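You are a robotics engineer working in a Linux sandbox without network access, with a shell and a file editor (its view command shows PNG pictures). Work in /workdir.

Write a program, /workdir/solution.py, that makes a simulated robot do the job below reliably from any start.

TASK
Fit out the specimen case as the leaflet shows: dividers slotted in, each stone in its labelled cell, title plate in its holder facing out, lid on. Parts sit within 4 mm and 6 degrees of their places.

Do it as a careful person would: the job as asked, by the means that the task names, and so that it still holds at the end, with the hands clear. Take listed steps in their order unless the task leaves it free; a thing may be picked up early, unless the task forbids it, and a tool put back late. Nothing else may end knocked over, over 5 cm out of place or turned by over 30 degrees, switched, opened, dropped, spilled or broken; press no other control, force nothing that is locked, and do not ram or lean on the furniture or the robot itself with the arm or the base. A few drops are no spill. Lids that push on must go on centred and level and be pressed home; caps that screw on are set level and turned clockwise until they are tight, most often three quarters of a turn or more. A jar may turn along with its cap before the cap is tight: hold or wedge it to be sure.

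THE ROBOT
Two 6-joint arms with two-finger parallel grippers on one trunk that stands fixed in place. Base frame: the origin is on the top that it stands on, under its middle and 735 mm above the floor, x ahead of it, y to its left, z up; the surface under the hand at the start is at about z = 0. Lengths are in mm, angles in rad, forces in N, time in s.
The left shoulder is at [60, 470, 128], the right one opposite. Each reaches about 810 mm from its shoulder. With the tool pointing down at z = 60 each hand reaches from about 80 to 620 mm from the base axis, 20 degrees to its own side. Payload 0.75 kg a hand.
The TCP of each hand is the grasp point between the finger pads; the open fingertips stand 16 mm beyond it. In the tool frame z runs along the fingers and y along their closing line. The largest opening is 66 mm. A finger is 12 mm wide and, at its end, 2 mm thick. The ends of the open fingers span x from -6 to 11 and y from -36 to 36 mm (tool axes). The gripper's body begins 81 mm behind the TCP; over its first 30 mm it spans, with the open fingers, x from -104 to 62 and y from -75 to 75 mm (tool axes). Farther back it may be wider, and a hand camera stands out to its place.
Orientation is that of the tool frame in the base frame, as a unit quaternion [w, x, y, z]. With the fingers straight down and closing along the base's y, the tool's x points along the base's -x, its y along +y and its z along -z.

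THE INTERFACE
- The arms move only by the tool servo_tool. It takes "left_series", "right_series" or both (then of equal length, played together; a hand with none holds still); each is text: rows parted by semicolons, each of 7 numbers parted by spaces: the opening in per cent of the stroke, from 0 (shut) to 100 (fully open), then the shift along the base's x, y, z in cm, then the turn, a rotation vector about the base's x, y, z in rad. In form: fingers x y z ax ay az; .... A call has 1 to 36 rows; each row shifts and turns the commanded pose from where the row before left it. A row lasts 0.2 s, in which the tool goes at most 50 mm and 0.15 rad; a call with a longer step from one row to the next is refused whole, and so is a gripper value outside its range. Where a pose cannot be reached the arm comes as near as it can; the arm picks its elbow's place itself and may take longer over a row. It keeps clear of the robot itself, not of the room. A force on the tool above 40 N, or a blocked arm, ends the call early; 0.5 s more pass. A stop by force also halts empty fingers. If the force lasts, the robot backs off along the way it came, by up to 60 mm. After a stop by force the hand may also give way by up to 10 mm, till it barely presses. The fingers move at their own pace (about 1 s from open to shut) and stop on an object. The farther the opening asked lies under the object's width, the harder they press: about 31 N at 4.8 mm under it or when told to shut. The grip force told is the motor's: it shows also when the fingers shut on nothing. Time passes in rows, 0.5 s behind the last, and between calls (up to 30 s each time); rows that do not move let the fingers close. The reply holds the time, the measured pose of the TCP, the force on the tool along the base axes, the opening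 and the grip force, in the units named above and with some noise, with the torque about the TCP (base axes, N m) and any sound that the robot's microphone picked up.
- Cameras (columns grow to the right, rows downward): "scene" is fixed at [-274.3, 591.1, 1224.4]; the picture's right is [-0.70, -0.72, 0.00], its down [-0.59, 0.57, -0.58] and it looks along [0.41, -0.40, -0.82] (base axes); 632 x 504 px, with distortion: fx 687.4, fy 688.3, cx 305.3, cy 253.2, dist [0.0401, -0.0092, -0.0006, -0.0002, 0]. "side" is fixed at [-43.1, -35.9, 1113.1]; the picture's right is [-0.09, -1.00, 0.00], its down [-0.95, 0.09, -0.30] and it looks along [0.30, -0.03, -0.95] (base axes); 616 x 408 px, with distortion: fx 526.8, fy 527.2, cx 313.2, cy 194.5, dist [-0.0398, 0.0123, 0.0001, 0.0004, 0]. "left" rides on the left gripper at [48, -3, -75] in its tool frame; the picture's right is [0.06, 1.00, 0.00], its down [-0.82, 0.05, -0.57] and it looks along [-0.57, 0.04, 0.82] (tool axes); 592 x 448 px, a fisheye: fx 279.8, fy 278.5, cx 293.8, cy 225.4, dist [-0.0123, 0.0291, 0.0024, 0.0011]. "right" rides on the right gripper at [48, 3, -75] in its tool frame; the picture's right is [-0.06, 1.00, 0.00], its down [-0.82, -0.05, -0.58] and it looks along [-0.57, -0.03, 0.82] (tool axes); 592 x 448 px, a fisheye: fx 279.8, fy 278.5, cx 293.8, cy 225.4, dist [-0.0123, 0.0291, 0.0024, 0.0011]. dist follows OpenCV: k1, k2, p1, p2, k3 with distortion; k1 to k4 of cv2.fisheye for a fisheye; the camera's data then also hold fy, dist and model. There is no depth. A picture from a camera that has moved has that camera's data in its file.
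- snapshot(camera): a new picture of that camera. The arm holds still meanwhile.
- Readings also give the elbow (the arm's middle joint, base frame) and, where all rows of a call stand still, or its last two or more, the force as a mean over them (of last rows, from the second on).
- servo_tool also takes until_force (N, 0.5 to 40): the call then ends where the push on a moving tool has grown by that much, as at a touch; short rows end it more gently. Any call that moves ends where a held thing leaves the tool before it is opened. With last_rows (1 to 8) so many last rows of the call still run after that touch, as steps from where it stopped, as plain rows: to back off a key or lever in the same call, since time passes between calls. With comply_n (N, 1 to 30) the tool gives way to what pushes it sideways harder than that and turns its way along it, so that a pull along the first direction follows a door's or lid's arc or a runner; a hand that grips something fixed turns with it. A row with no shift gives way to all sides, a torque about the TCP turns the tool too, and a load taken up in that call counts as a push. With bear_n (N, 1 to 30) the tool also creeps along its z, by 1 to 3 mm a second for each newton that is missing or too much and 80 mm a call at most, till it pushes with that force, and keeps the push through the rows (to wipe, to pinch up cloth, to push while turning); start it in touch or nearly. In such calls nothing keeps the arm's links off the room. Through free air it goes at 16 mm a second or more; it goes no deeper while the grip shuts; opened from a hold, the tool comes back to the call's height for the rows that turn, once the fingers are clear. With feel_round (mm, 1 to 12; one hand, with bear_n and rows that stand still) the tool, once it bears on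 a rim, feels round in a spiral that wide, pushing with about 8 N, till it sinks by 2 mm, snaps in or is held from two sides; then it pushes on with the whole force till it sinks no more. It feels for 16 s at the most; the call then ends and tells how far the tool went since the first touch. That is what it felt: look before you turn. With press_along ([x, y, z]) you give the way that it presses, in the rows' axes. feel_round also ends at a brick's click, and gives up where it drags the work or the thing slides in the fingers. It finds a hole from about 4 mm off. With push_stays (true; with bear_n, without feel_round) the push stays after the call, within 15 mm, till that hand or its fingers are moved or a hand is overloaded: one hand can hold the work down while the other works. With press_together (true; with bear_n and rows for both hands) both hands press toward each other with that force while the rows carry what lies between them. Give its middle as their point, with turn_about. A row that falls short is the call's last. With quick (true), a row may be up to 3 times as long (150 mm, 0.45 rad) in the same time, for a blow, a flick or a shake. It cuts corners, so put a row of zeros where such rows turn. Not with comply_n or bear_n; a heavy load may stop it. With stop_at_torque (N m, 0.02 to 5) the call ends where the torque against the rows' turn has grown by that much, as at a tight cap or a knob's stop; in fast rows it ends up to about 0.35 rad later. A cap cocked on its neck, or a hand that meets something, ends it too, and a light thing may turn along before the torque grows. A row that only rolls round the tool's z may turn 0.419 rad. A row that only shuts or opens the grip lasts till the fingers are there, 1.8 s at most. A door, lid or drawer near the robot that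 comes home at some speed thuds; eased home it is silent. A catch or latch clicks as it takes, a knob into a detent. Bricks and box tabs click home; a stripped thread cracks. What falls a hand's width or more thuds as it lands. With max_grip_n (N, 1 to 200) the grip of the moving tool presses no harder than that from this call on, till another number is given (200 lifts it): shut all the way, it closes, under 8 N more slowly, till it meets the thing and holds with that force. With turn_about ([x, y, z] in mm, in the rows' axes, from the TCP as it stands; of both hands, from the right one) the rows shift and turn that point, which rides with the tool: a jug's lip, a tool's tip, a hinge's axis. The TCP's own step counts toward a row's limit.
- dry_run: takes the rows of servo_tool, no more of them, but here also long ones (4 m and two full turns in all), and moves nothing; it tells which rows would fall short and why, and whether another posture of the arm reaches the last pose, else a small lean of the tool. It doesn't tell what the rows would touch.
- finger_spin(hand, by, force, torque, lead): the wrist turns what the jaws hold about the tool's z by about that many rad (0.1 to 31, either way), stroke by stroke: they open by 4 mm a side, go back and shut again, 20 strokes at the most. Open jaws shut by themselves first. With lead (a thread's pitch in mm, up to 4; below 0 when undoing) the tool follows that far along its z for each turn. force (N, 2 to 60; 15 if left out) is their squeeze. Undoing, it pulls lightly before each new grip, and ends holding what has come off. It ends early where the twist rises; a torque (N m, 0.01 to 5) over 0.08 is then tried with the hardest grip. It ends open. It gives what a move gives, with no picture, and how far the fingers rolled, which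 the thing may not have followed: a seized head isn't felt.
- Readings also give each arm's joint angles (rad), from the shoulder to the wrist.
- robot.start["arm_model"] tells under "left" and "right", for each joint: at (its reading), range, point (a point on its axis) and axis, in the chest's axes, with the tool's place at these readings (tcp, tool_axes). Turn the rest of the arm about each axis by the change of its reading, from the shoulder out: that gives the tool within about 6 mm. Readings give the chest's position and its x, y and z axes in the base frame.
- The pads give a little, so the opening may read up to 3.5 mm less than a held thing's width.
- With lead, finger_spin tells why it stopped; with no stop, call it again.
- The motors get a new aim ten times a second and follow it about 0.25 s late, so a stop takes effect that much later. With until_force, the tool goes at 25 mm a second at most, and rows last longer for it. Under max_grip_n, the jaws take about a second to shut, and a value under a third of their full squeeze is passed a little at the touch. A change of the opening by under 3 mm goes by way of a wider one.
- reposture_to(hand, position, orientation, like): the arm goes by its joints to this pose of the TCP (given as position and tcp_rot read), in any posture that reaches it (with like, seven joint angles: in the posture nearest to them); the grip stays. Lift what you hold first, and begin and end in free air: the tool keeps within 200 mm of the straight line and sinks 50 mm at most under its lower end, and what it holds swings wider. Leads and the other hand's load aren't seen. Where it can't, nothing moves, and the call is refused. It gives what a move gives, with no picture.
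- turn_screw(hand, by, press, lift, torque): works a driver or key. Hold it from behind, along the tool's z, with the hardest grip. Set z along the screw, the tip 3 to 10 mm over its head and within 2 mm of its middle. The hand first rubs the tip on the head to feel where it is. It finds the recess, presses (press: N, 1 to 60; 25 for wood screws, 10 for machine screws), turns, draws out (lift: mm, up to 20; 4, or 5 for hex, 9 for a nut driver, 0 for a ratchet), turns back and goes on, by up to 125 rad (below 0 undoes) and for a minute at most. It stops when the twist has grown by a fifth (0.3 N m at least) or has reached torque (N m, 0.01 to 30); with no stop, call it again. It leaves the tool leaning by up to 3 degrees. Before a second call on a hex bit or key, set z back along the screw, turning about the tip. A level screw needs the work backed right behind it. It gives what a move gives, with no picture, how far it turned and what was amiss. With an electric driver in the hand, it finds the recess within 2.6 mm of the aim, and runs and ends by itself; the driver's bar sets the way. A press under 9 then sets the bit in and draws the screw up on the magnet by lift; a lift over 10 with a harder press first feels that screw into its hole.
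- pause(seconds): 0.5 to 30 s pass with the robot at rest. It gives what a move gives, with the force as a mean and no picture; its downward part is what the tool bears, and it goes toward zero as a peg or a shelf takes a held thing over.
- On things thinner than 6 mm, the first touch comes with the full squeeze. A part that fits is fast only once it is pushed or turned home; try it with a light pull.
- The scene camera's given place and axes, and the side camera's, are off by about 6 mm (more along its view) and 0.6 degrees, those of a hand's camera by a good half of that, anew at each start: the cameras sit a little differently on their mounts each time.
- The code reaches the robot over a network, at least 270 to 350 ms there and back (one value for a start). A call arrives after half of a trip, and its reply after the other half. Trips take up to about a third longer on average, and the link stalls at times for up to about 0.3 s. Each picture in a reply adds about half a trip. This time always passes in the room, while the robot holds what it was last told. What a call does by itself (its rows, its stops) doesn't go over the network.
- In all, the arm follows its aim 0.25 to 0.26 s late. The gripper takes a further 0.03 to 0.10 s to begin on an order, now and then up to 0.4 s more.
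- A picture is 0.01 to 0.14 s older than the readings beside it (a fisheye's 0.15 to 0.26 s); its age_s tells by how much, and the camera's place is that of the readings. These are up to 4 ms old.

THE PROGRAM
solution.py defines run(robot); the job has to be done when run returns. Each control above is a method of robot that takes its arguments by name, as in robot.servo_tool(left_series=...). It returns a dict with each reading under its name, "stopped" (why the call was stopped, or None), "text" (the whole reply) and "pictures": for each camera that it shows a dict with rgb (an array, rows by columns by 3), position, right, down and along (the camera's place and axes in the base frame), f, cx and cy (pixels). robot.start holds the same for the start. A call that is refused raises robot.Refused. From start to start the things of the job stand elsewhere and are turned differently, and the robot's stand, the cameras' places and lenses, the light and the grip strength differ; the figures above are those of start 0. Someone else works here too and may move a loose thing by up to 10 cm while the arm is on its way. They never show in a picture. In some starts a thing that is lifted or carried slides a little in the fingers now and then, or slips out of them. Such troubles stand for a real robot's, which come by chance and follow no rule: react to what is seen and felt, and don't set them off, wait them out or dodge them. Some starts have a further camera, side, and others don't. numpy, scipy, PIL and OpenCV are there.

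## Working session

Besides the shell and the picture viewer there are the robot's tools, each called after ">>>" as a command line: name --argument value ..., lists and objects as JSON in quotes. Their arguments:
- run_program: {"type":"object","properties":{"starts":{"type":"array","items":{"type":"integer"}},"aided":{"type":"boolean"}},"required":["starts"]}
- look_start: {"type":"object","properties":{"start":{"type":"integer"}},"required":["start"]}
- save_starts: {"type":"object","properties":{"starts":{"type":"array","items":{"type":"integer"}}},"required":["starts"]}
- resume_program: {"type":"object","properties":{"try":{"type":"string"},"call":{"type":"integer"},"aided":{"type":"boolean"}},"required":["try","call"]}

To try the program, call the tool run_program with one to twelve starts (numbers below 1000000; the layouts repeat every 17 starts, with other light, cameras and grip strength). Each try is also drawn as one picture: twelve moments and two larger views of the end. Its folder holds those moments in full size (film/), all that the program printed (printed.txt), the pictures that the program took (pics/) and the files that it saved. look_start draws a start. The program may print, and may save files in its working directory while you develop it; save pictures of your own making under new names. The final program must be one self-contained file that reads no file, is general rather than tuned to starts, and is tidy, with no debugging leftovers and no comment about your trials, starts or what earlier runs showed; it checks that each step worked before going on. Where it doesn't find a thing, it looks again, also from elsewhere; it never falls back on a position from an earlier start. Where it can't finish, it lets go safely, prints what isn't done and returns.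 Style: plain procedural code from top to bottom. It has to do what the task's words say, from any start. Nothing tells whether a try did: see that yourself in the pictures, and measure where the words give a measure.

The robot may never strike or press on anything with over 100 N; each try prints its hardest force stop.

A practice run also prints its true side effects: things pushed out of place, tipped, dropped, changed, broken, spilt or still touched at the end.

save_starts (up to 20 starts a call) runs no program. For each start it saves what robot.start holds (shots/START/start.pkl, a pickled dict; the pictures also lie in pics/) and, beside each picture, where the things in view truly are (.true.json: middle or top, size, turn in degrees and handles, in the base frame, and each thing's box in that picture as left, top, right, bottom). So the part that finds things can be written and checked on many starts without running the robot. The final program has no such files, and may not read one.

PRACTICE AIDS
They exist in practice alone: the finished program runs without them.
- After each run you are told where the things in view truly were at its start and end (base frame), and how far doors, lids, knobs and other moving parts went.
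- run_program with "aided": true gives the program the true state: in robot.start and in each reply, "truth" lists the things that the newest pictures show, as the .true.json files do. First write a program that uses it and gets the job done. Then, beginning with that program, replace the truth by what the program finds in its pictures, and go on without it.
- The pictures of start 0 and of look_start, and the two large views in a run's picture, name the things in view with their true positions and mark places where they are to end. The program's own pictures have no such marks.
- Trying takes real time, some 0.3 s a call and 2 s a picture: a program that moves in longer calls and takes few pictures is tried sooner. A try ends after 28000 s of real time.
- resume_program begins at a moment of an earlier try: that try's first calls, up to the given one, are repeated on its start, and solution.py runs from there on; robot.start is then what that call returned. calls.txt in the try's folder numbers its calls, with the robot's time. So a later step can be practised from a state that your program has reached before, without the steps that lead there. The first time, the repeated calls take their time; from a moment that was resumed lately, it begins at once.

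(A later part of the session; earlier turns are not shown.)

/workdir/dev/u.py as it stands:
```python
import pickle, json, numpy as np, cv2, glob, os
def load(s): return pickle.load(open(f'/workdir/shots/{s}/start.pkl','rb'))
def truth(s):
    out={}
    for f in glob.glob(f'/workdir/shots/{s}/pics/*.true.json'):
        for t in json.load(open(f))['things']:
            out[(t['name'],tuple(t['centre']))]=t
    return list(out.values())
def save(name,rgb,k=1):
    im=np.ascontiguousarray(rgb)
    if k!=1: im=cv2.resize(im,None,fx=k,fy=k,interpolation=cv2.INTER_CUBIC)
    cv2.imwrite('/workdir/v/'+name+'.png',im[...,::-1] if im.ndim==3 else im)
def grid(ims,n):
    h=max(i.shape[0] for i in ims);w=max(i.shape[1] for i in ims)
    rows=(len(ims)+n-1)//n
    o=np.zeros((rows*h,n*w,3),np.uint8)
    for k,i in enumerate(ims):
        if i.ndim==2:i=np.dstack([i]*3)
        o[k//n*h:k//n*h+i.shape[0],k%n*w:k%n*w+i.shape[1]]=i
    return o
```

View /workdir/v/s0_scene.png

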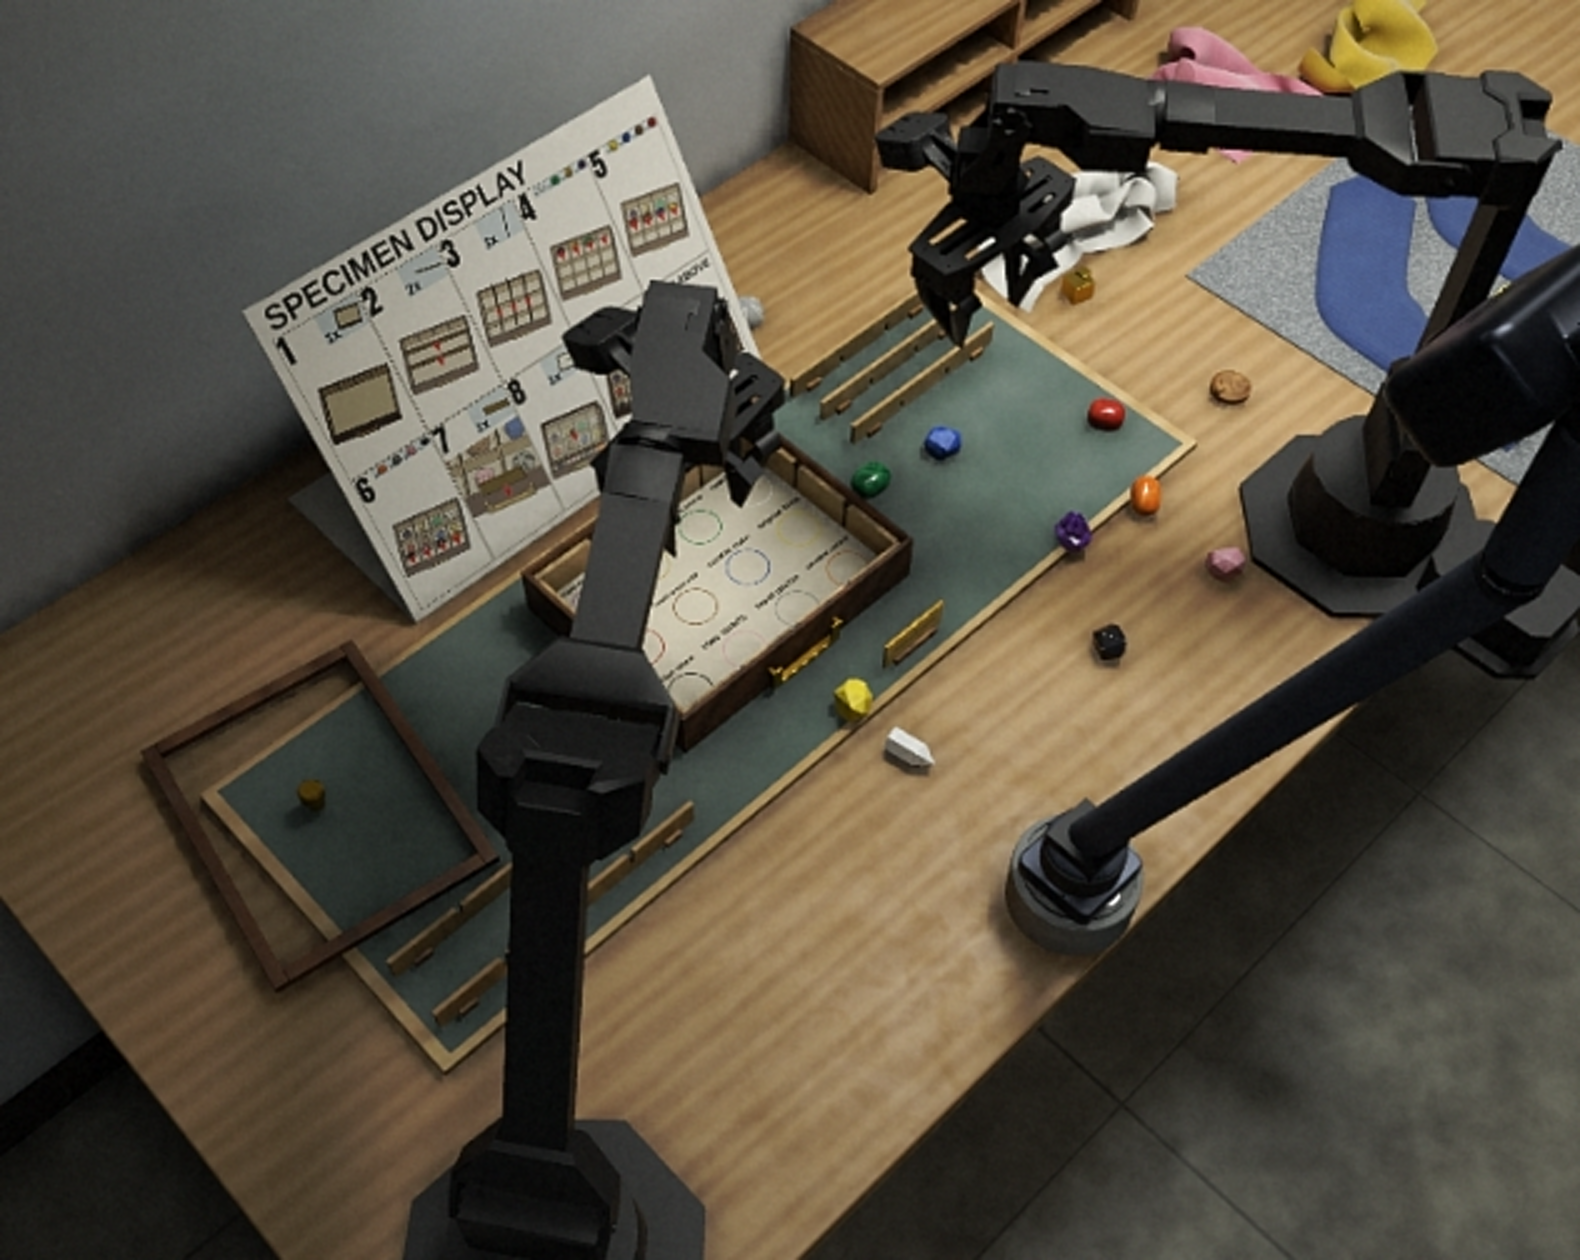

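View /workdir/v/s0_left.png

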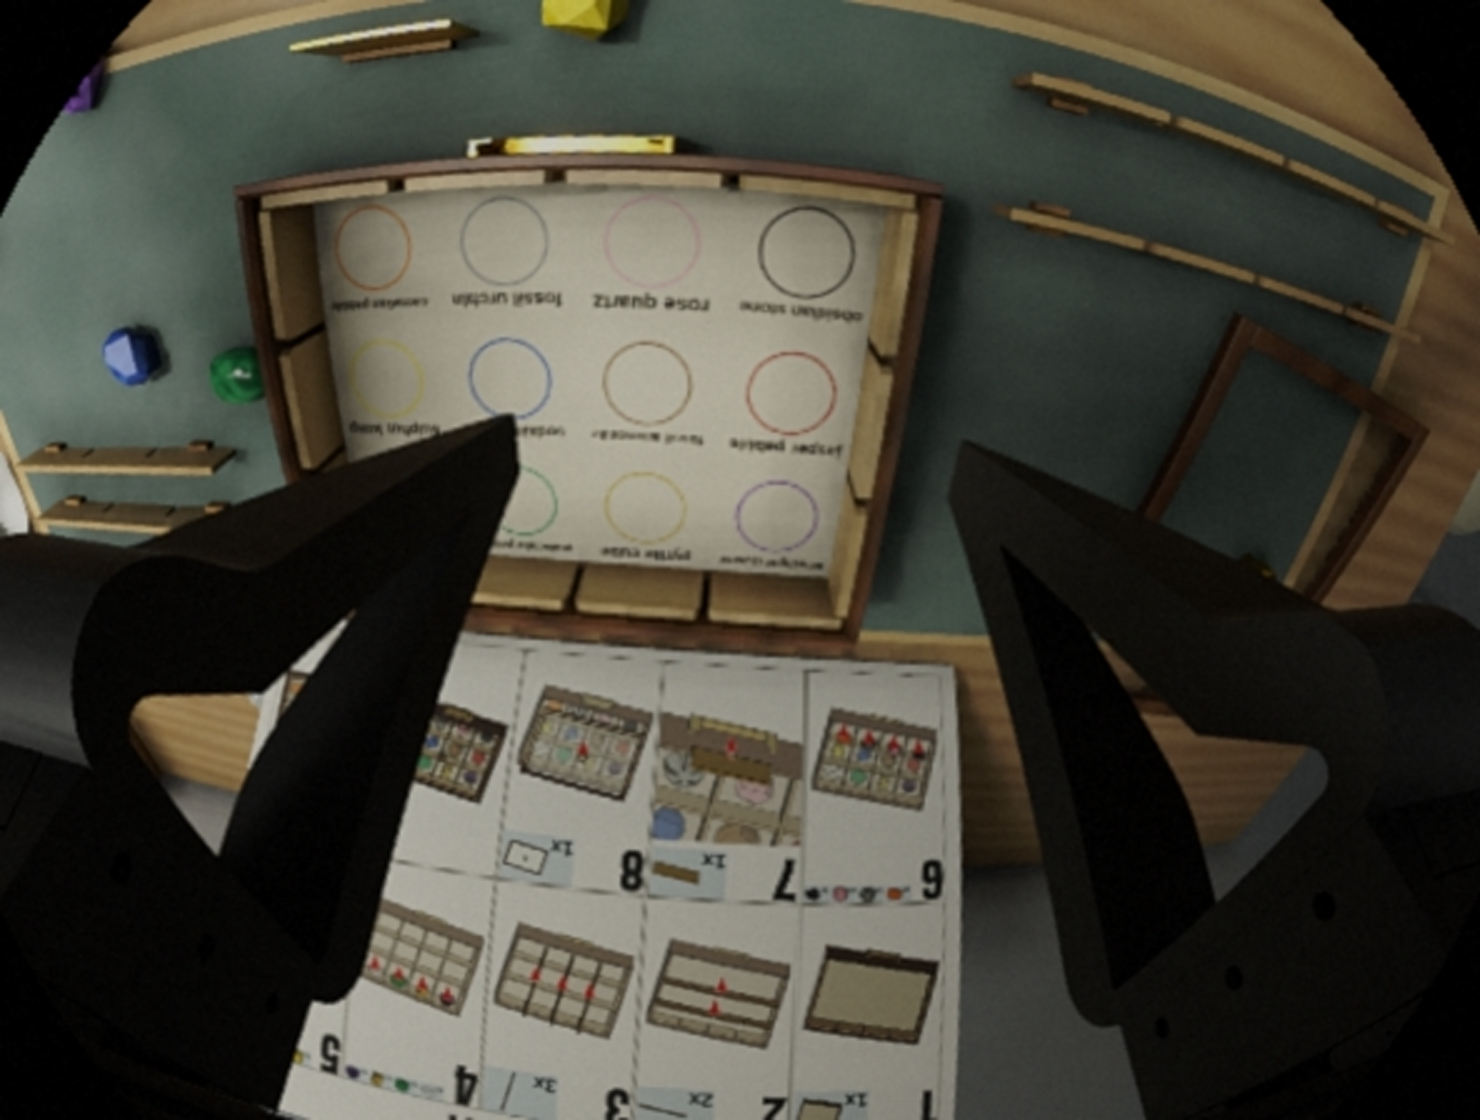

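```bash
cd /workdir/dev; python3 -c "
from u import *
for k,r in enumerate([range(0,6),range(6,12),range(12,17)]):
    save('side%d'%k,grid([load(s)['pictures']['side']['rgb'] for s in r],2),1.3)
    save('scene%d'%k,grid([load(s)['pictures']['scene']['rgb'] for s in r],3))
    save('left%d'%k,grid([load(s)['pictures']['left']['rgb'] for s in r],3))
"
```

```text
(no output)
```

View /workdir/v/side0.png

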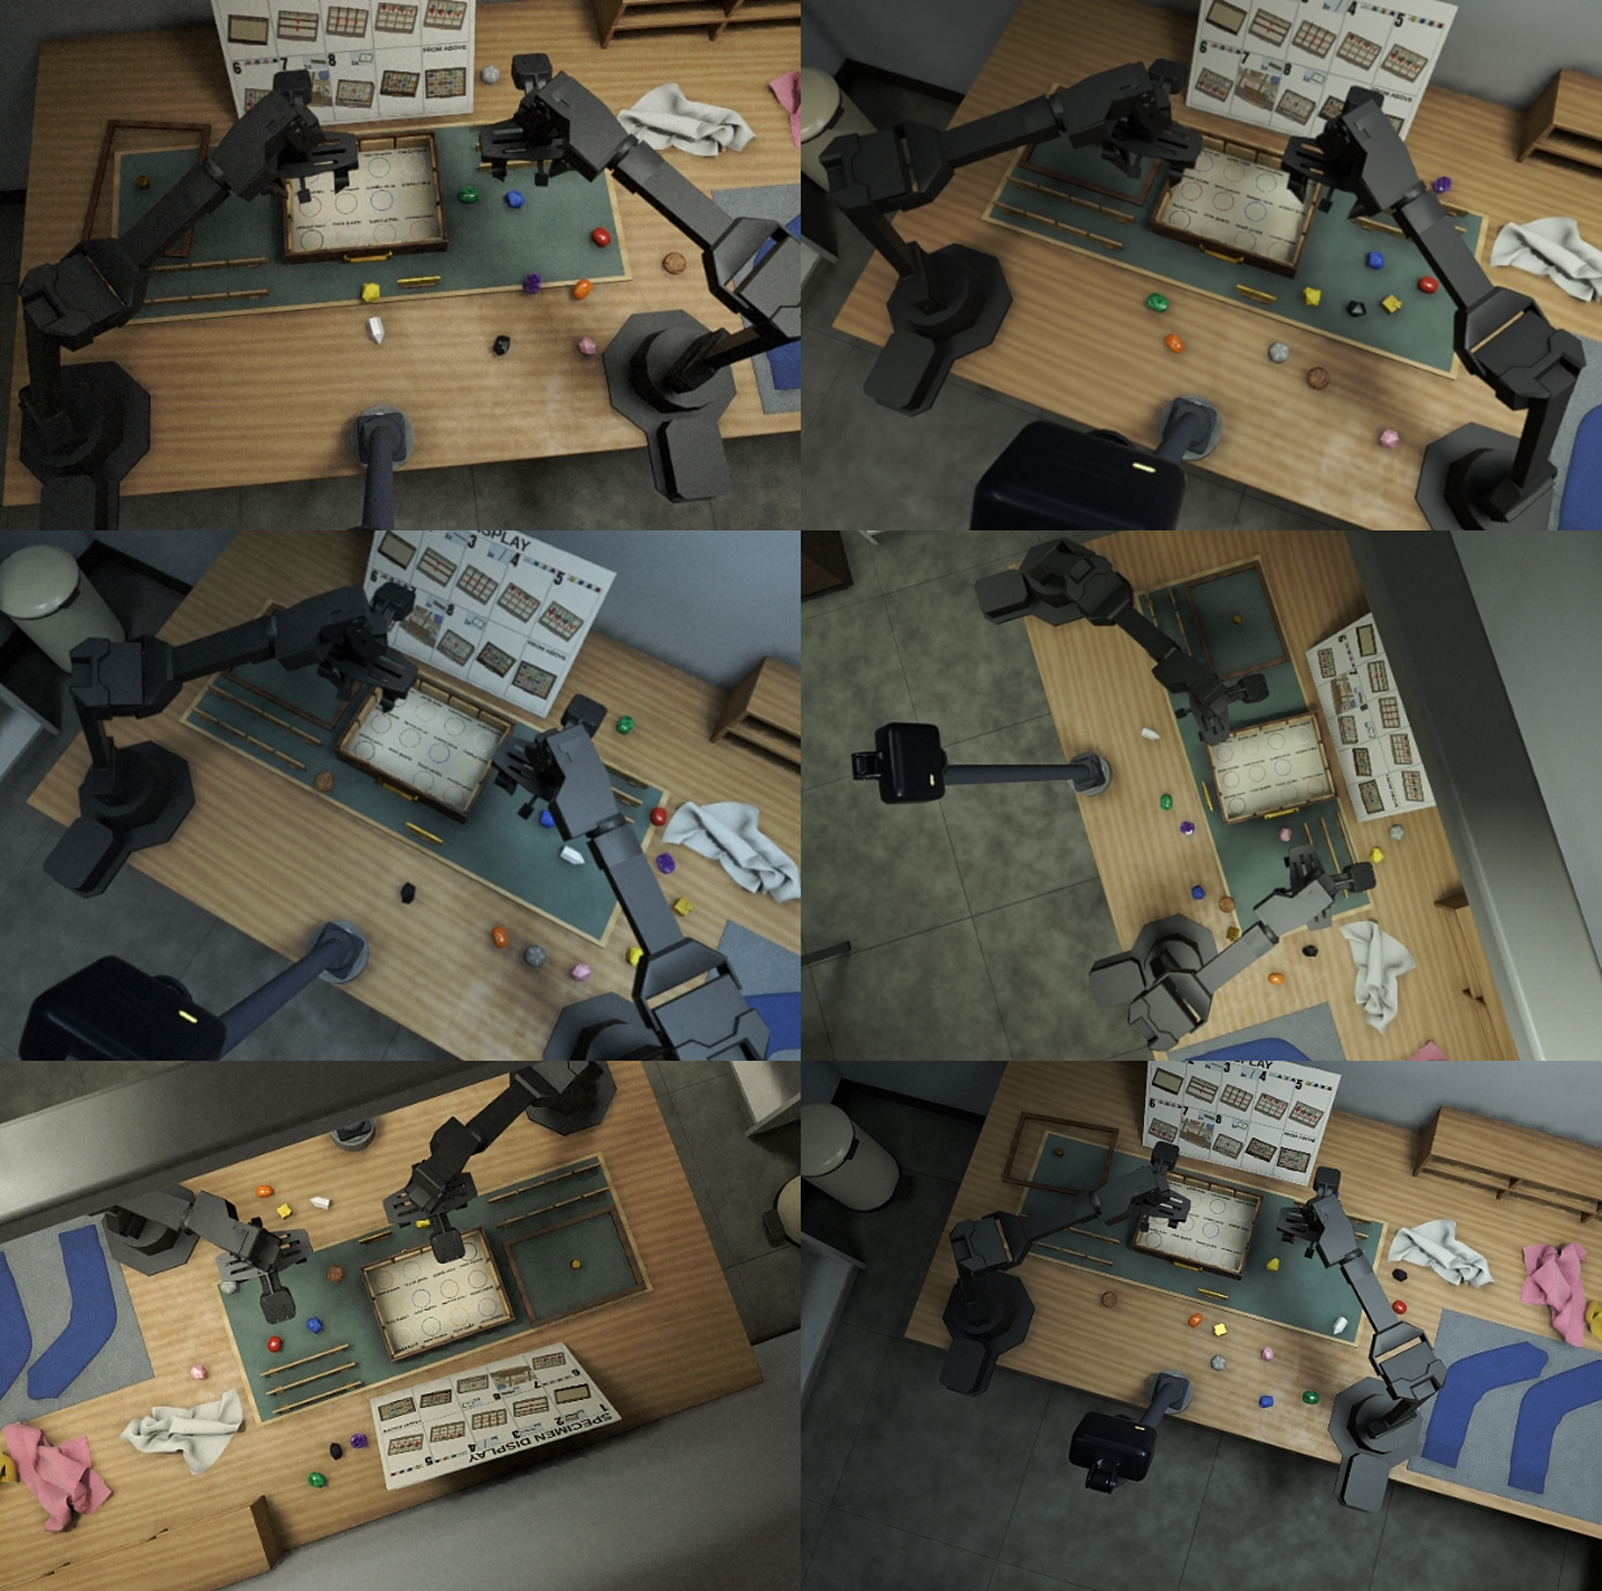

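View /workdir/v/side1.png

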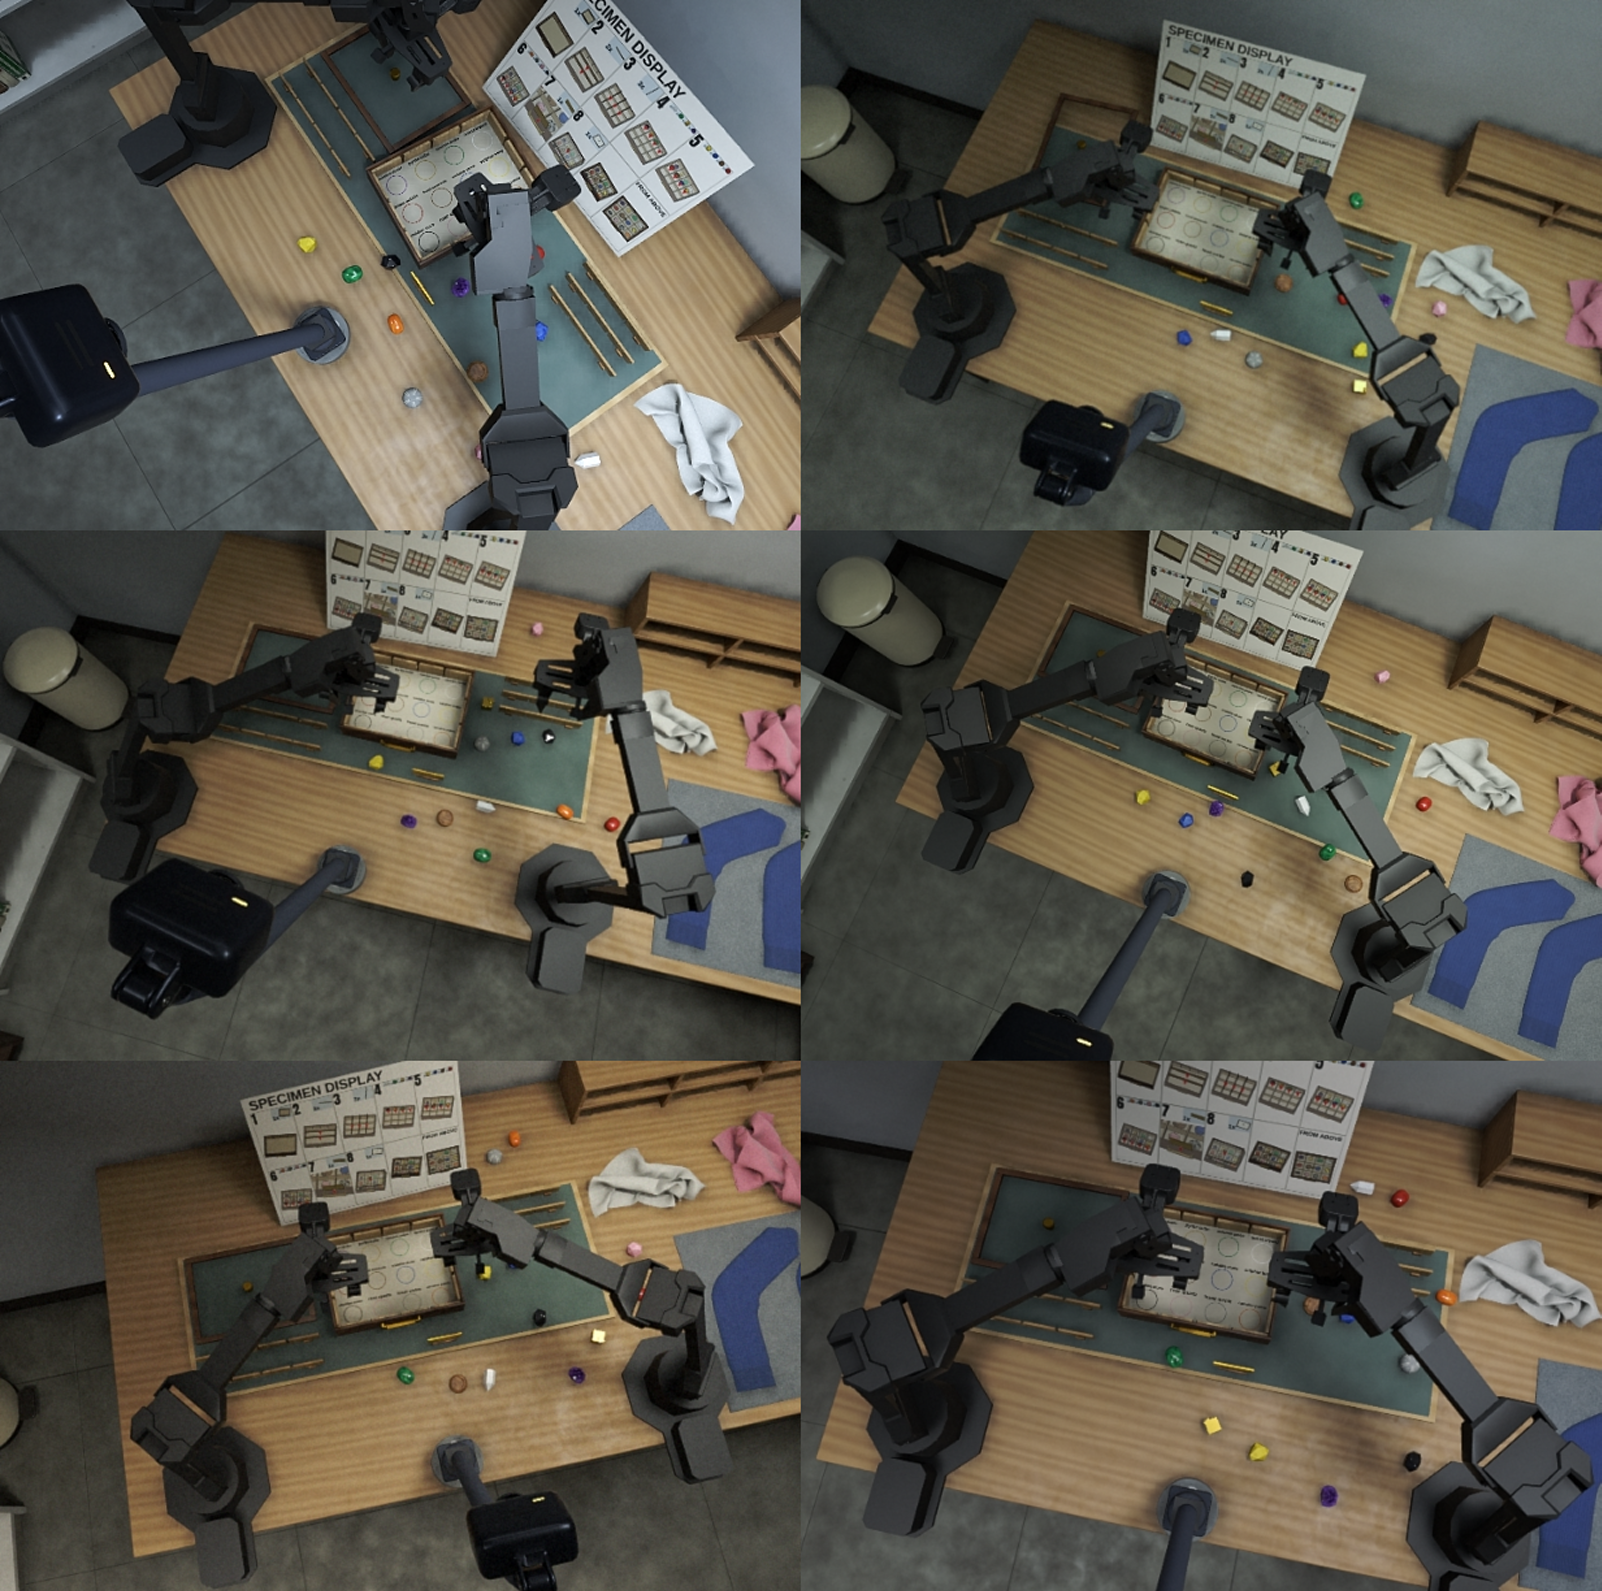

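View /workdir/v/side2.png

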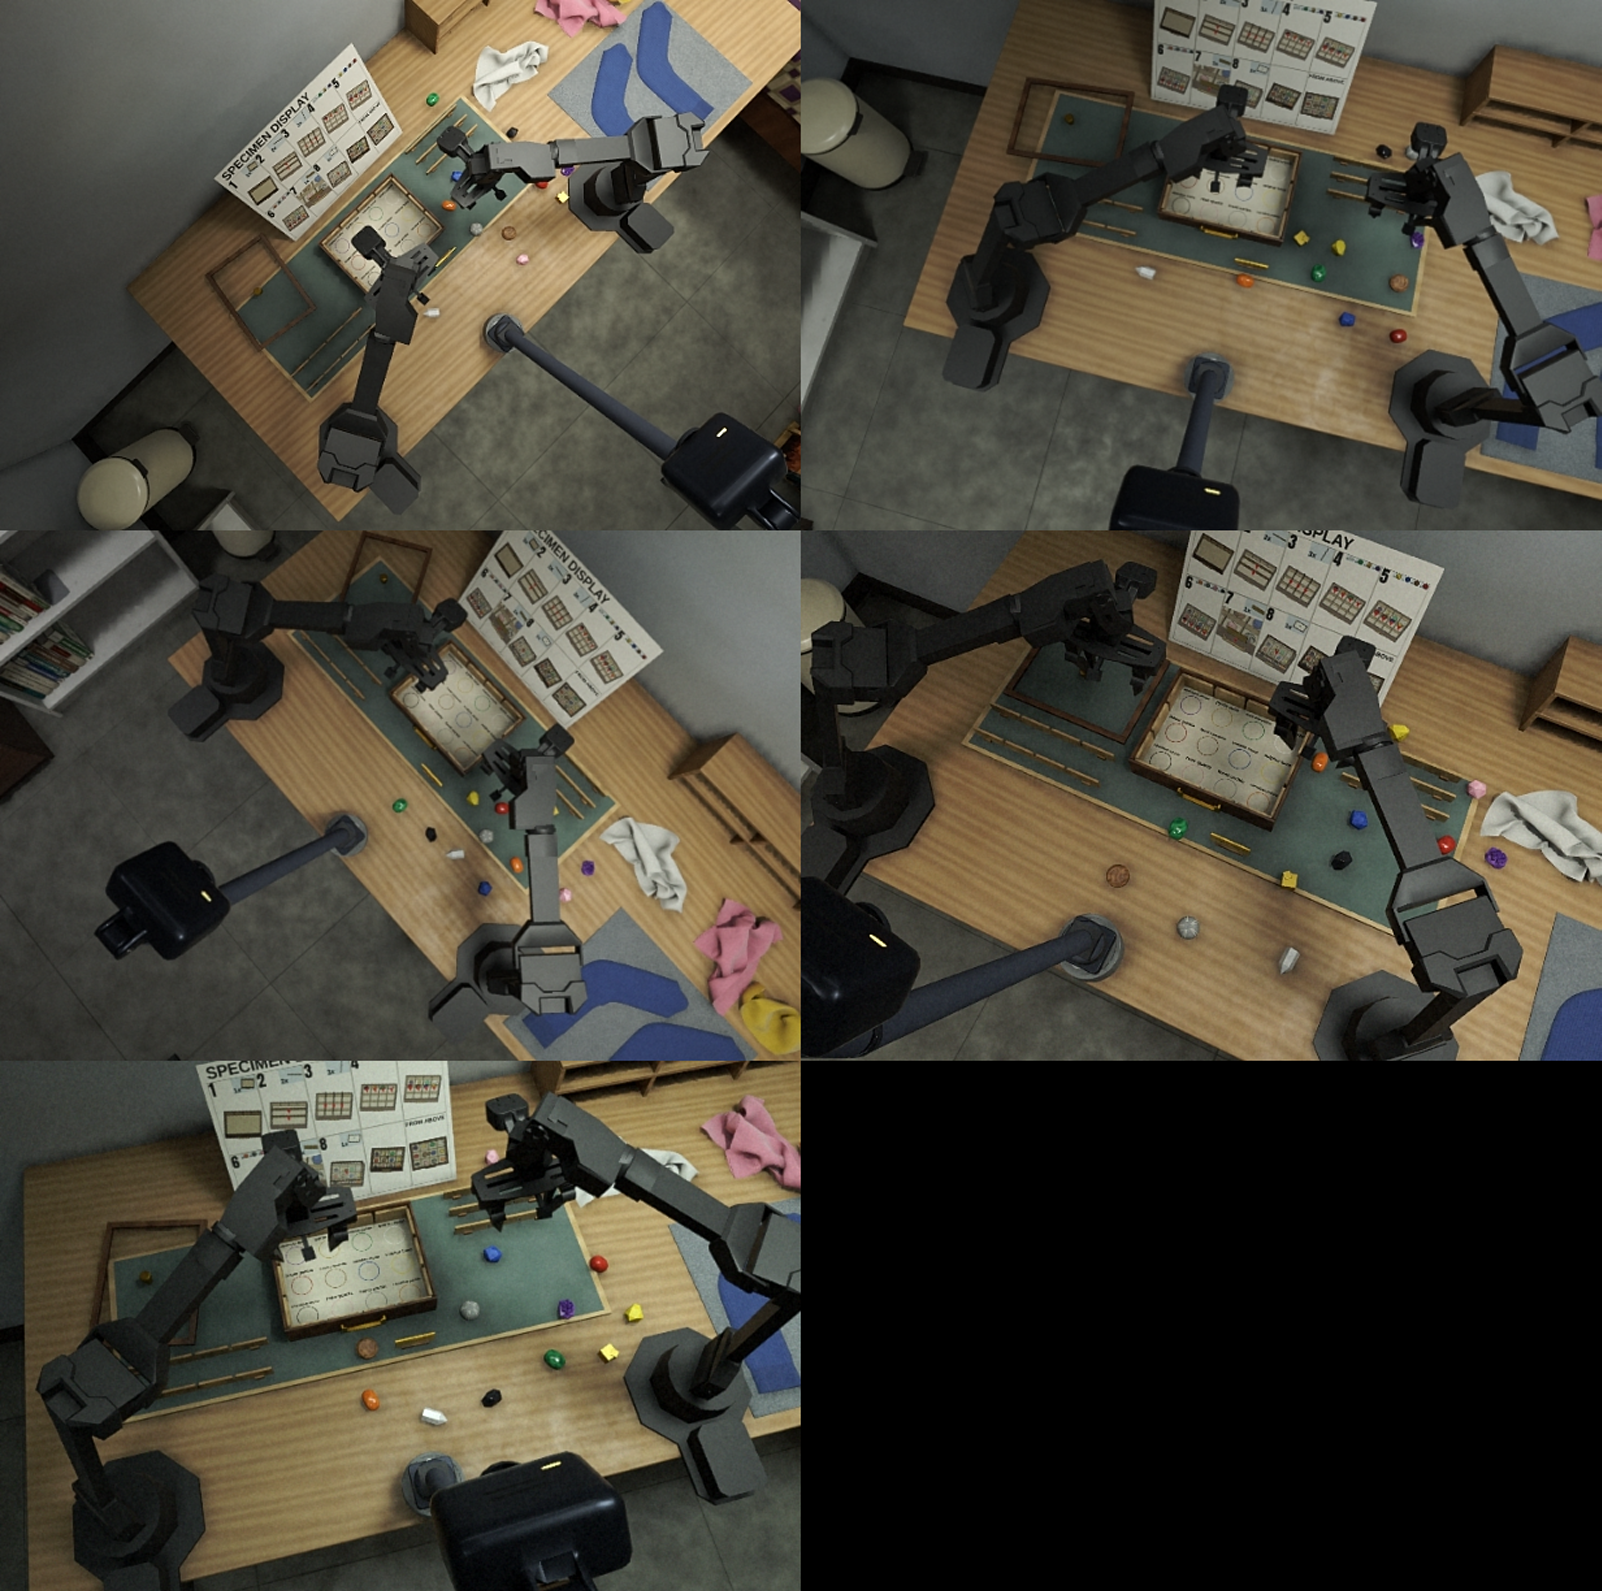

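View /workdir/v/scene0.png

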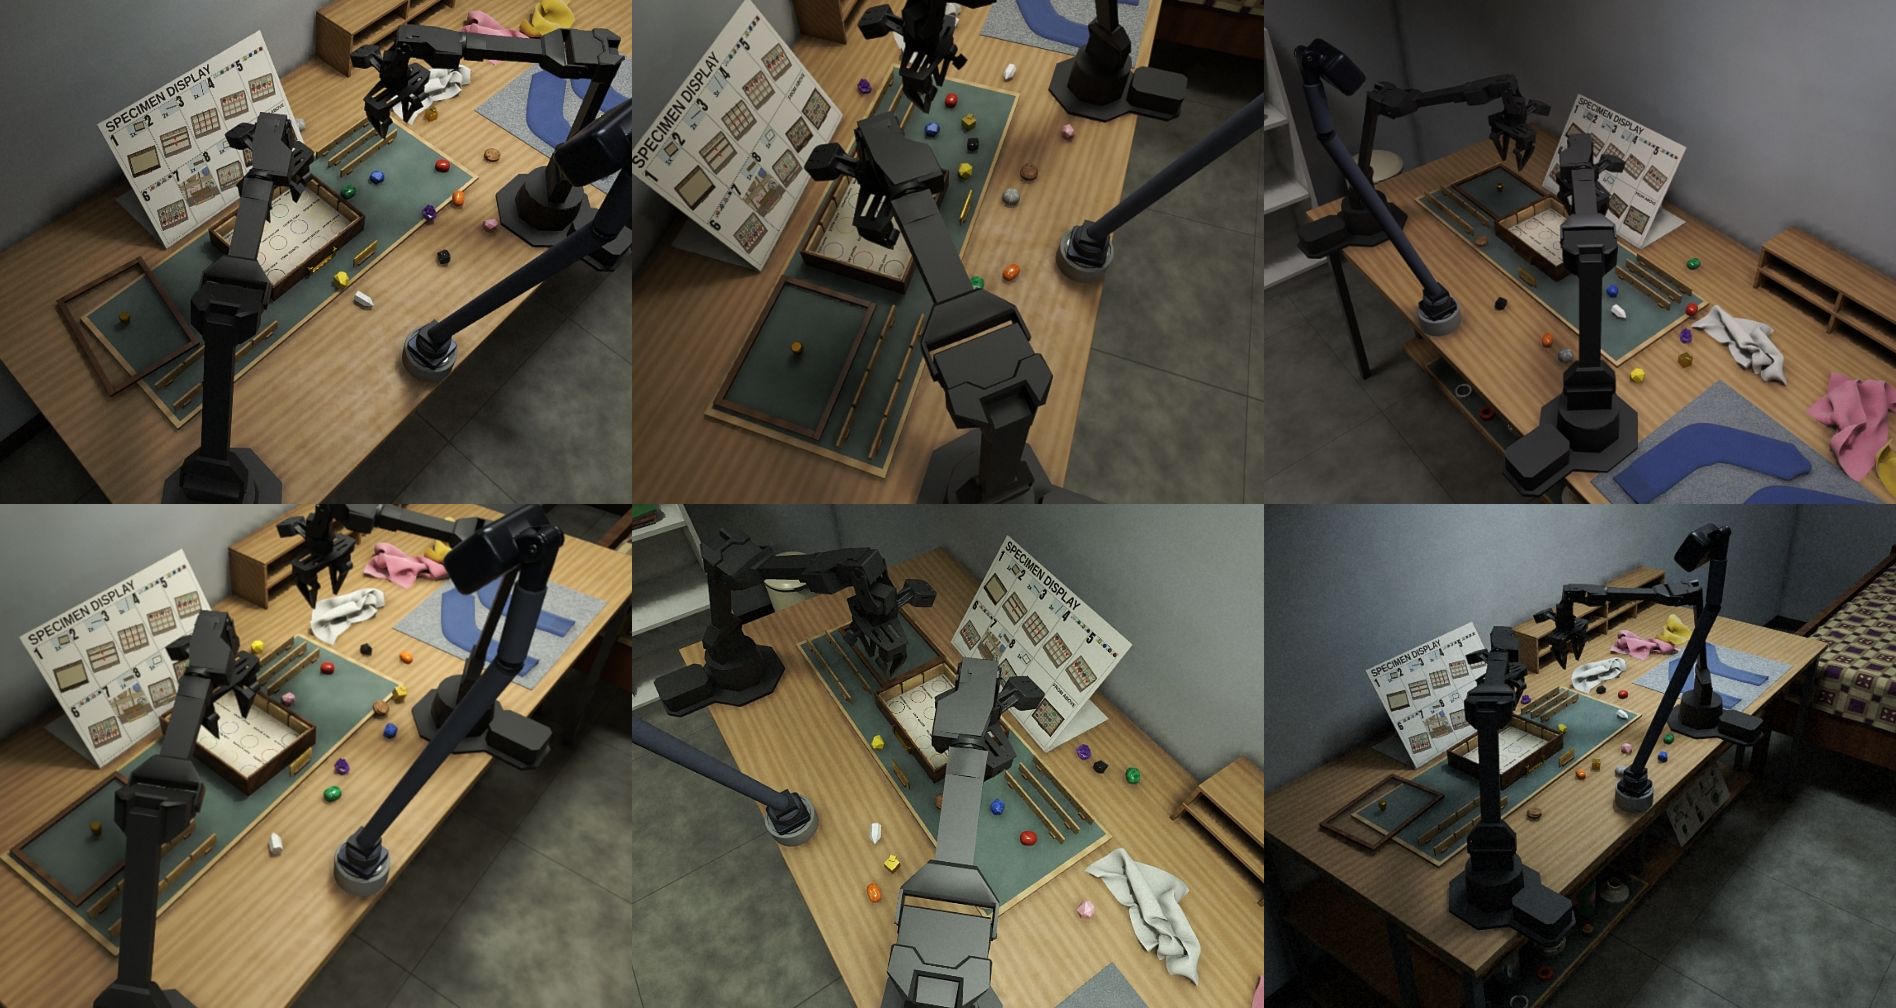

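View /workdir/v/left0.png

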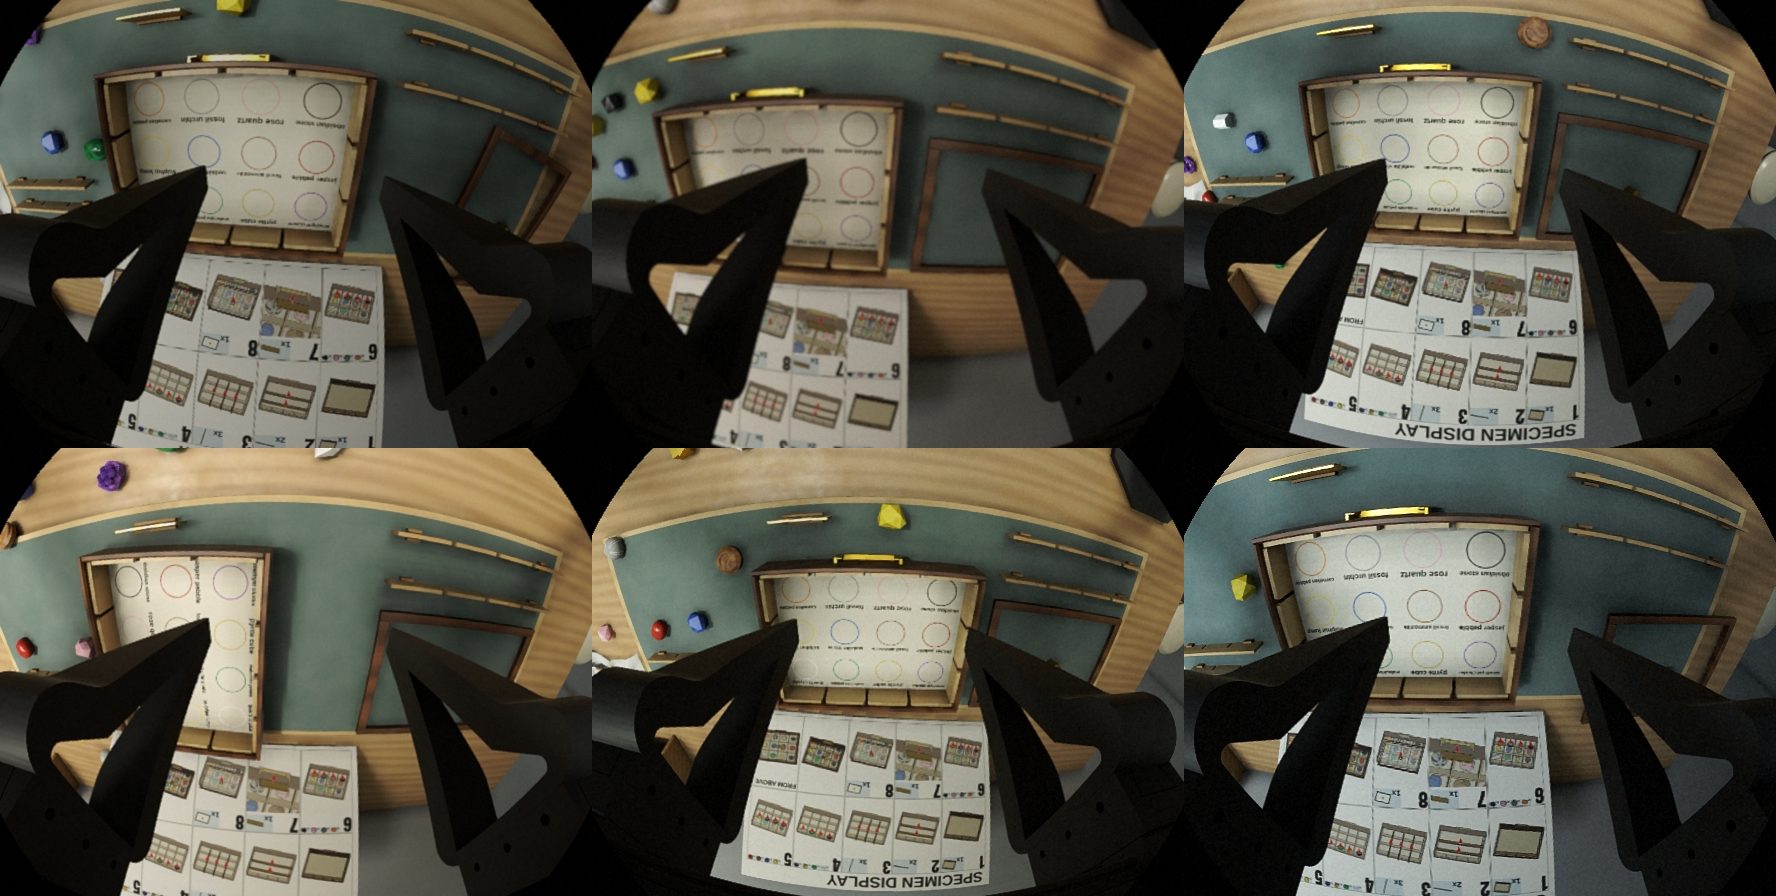

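>>> look_start --start 3

```text
clock: 0.0
left_position: [287.7, 18.0, 226.8]
left_tcp_rot: [-0.005, 0.004, 1.0, 0.01]
left_wrist_force: [0.3, 1.0, 0.2]
left_wrist_torque: [-0.02, -0.01, 0.0]
left_gripper_width: 66.1
left_grip_force: 0.1
left_joint angles: [1.105, 0.63, 0.0, 0.63, 0.0, 1.904, 1.098]
left_elbow: [160.8, 269.1, 335.0]
right_position: [365.2, -356.0, 261.9]
right_tcp_rot: [-0.008, -0.001, 1.0, -0.004]
right_wrist_force: [0.8, -0.6, 0.7]
right_wrist_torque: [-0.02, 0.01, -0.02]
right_gripper_width: 66.1
right_grip_force: 0.1
right_joint angles: [0.358, -0.096, 0.0, 1.567, -0.002, 1.686, 0.356]
right_elbow: [89.1, -458.8, 432.2]
chest position: [-0.0, 0.1, 128.2]
chest axes: [[1.0, 0.0, 0.0], [0.0, 1.0, 0.0], [0.0, 0.0, 1.0]]
pictures: runs/002_start3/pics/000_scene.png, runs/002_start3/pics/000_right.png, runs/002_start3/pics/000_left.png, runs/002_start3/pics/000_side.png
```

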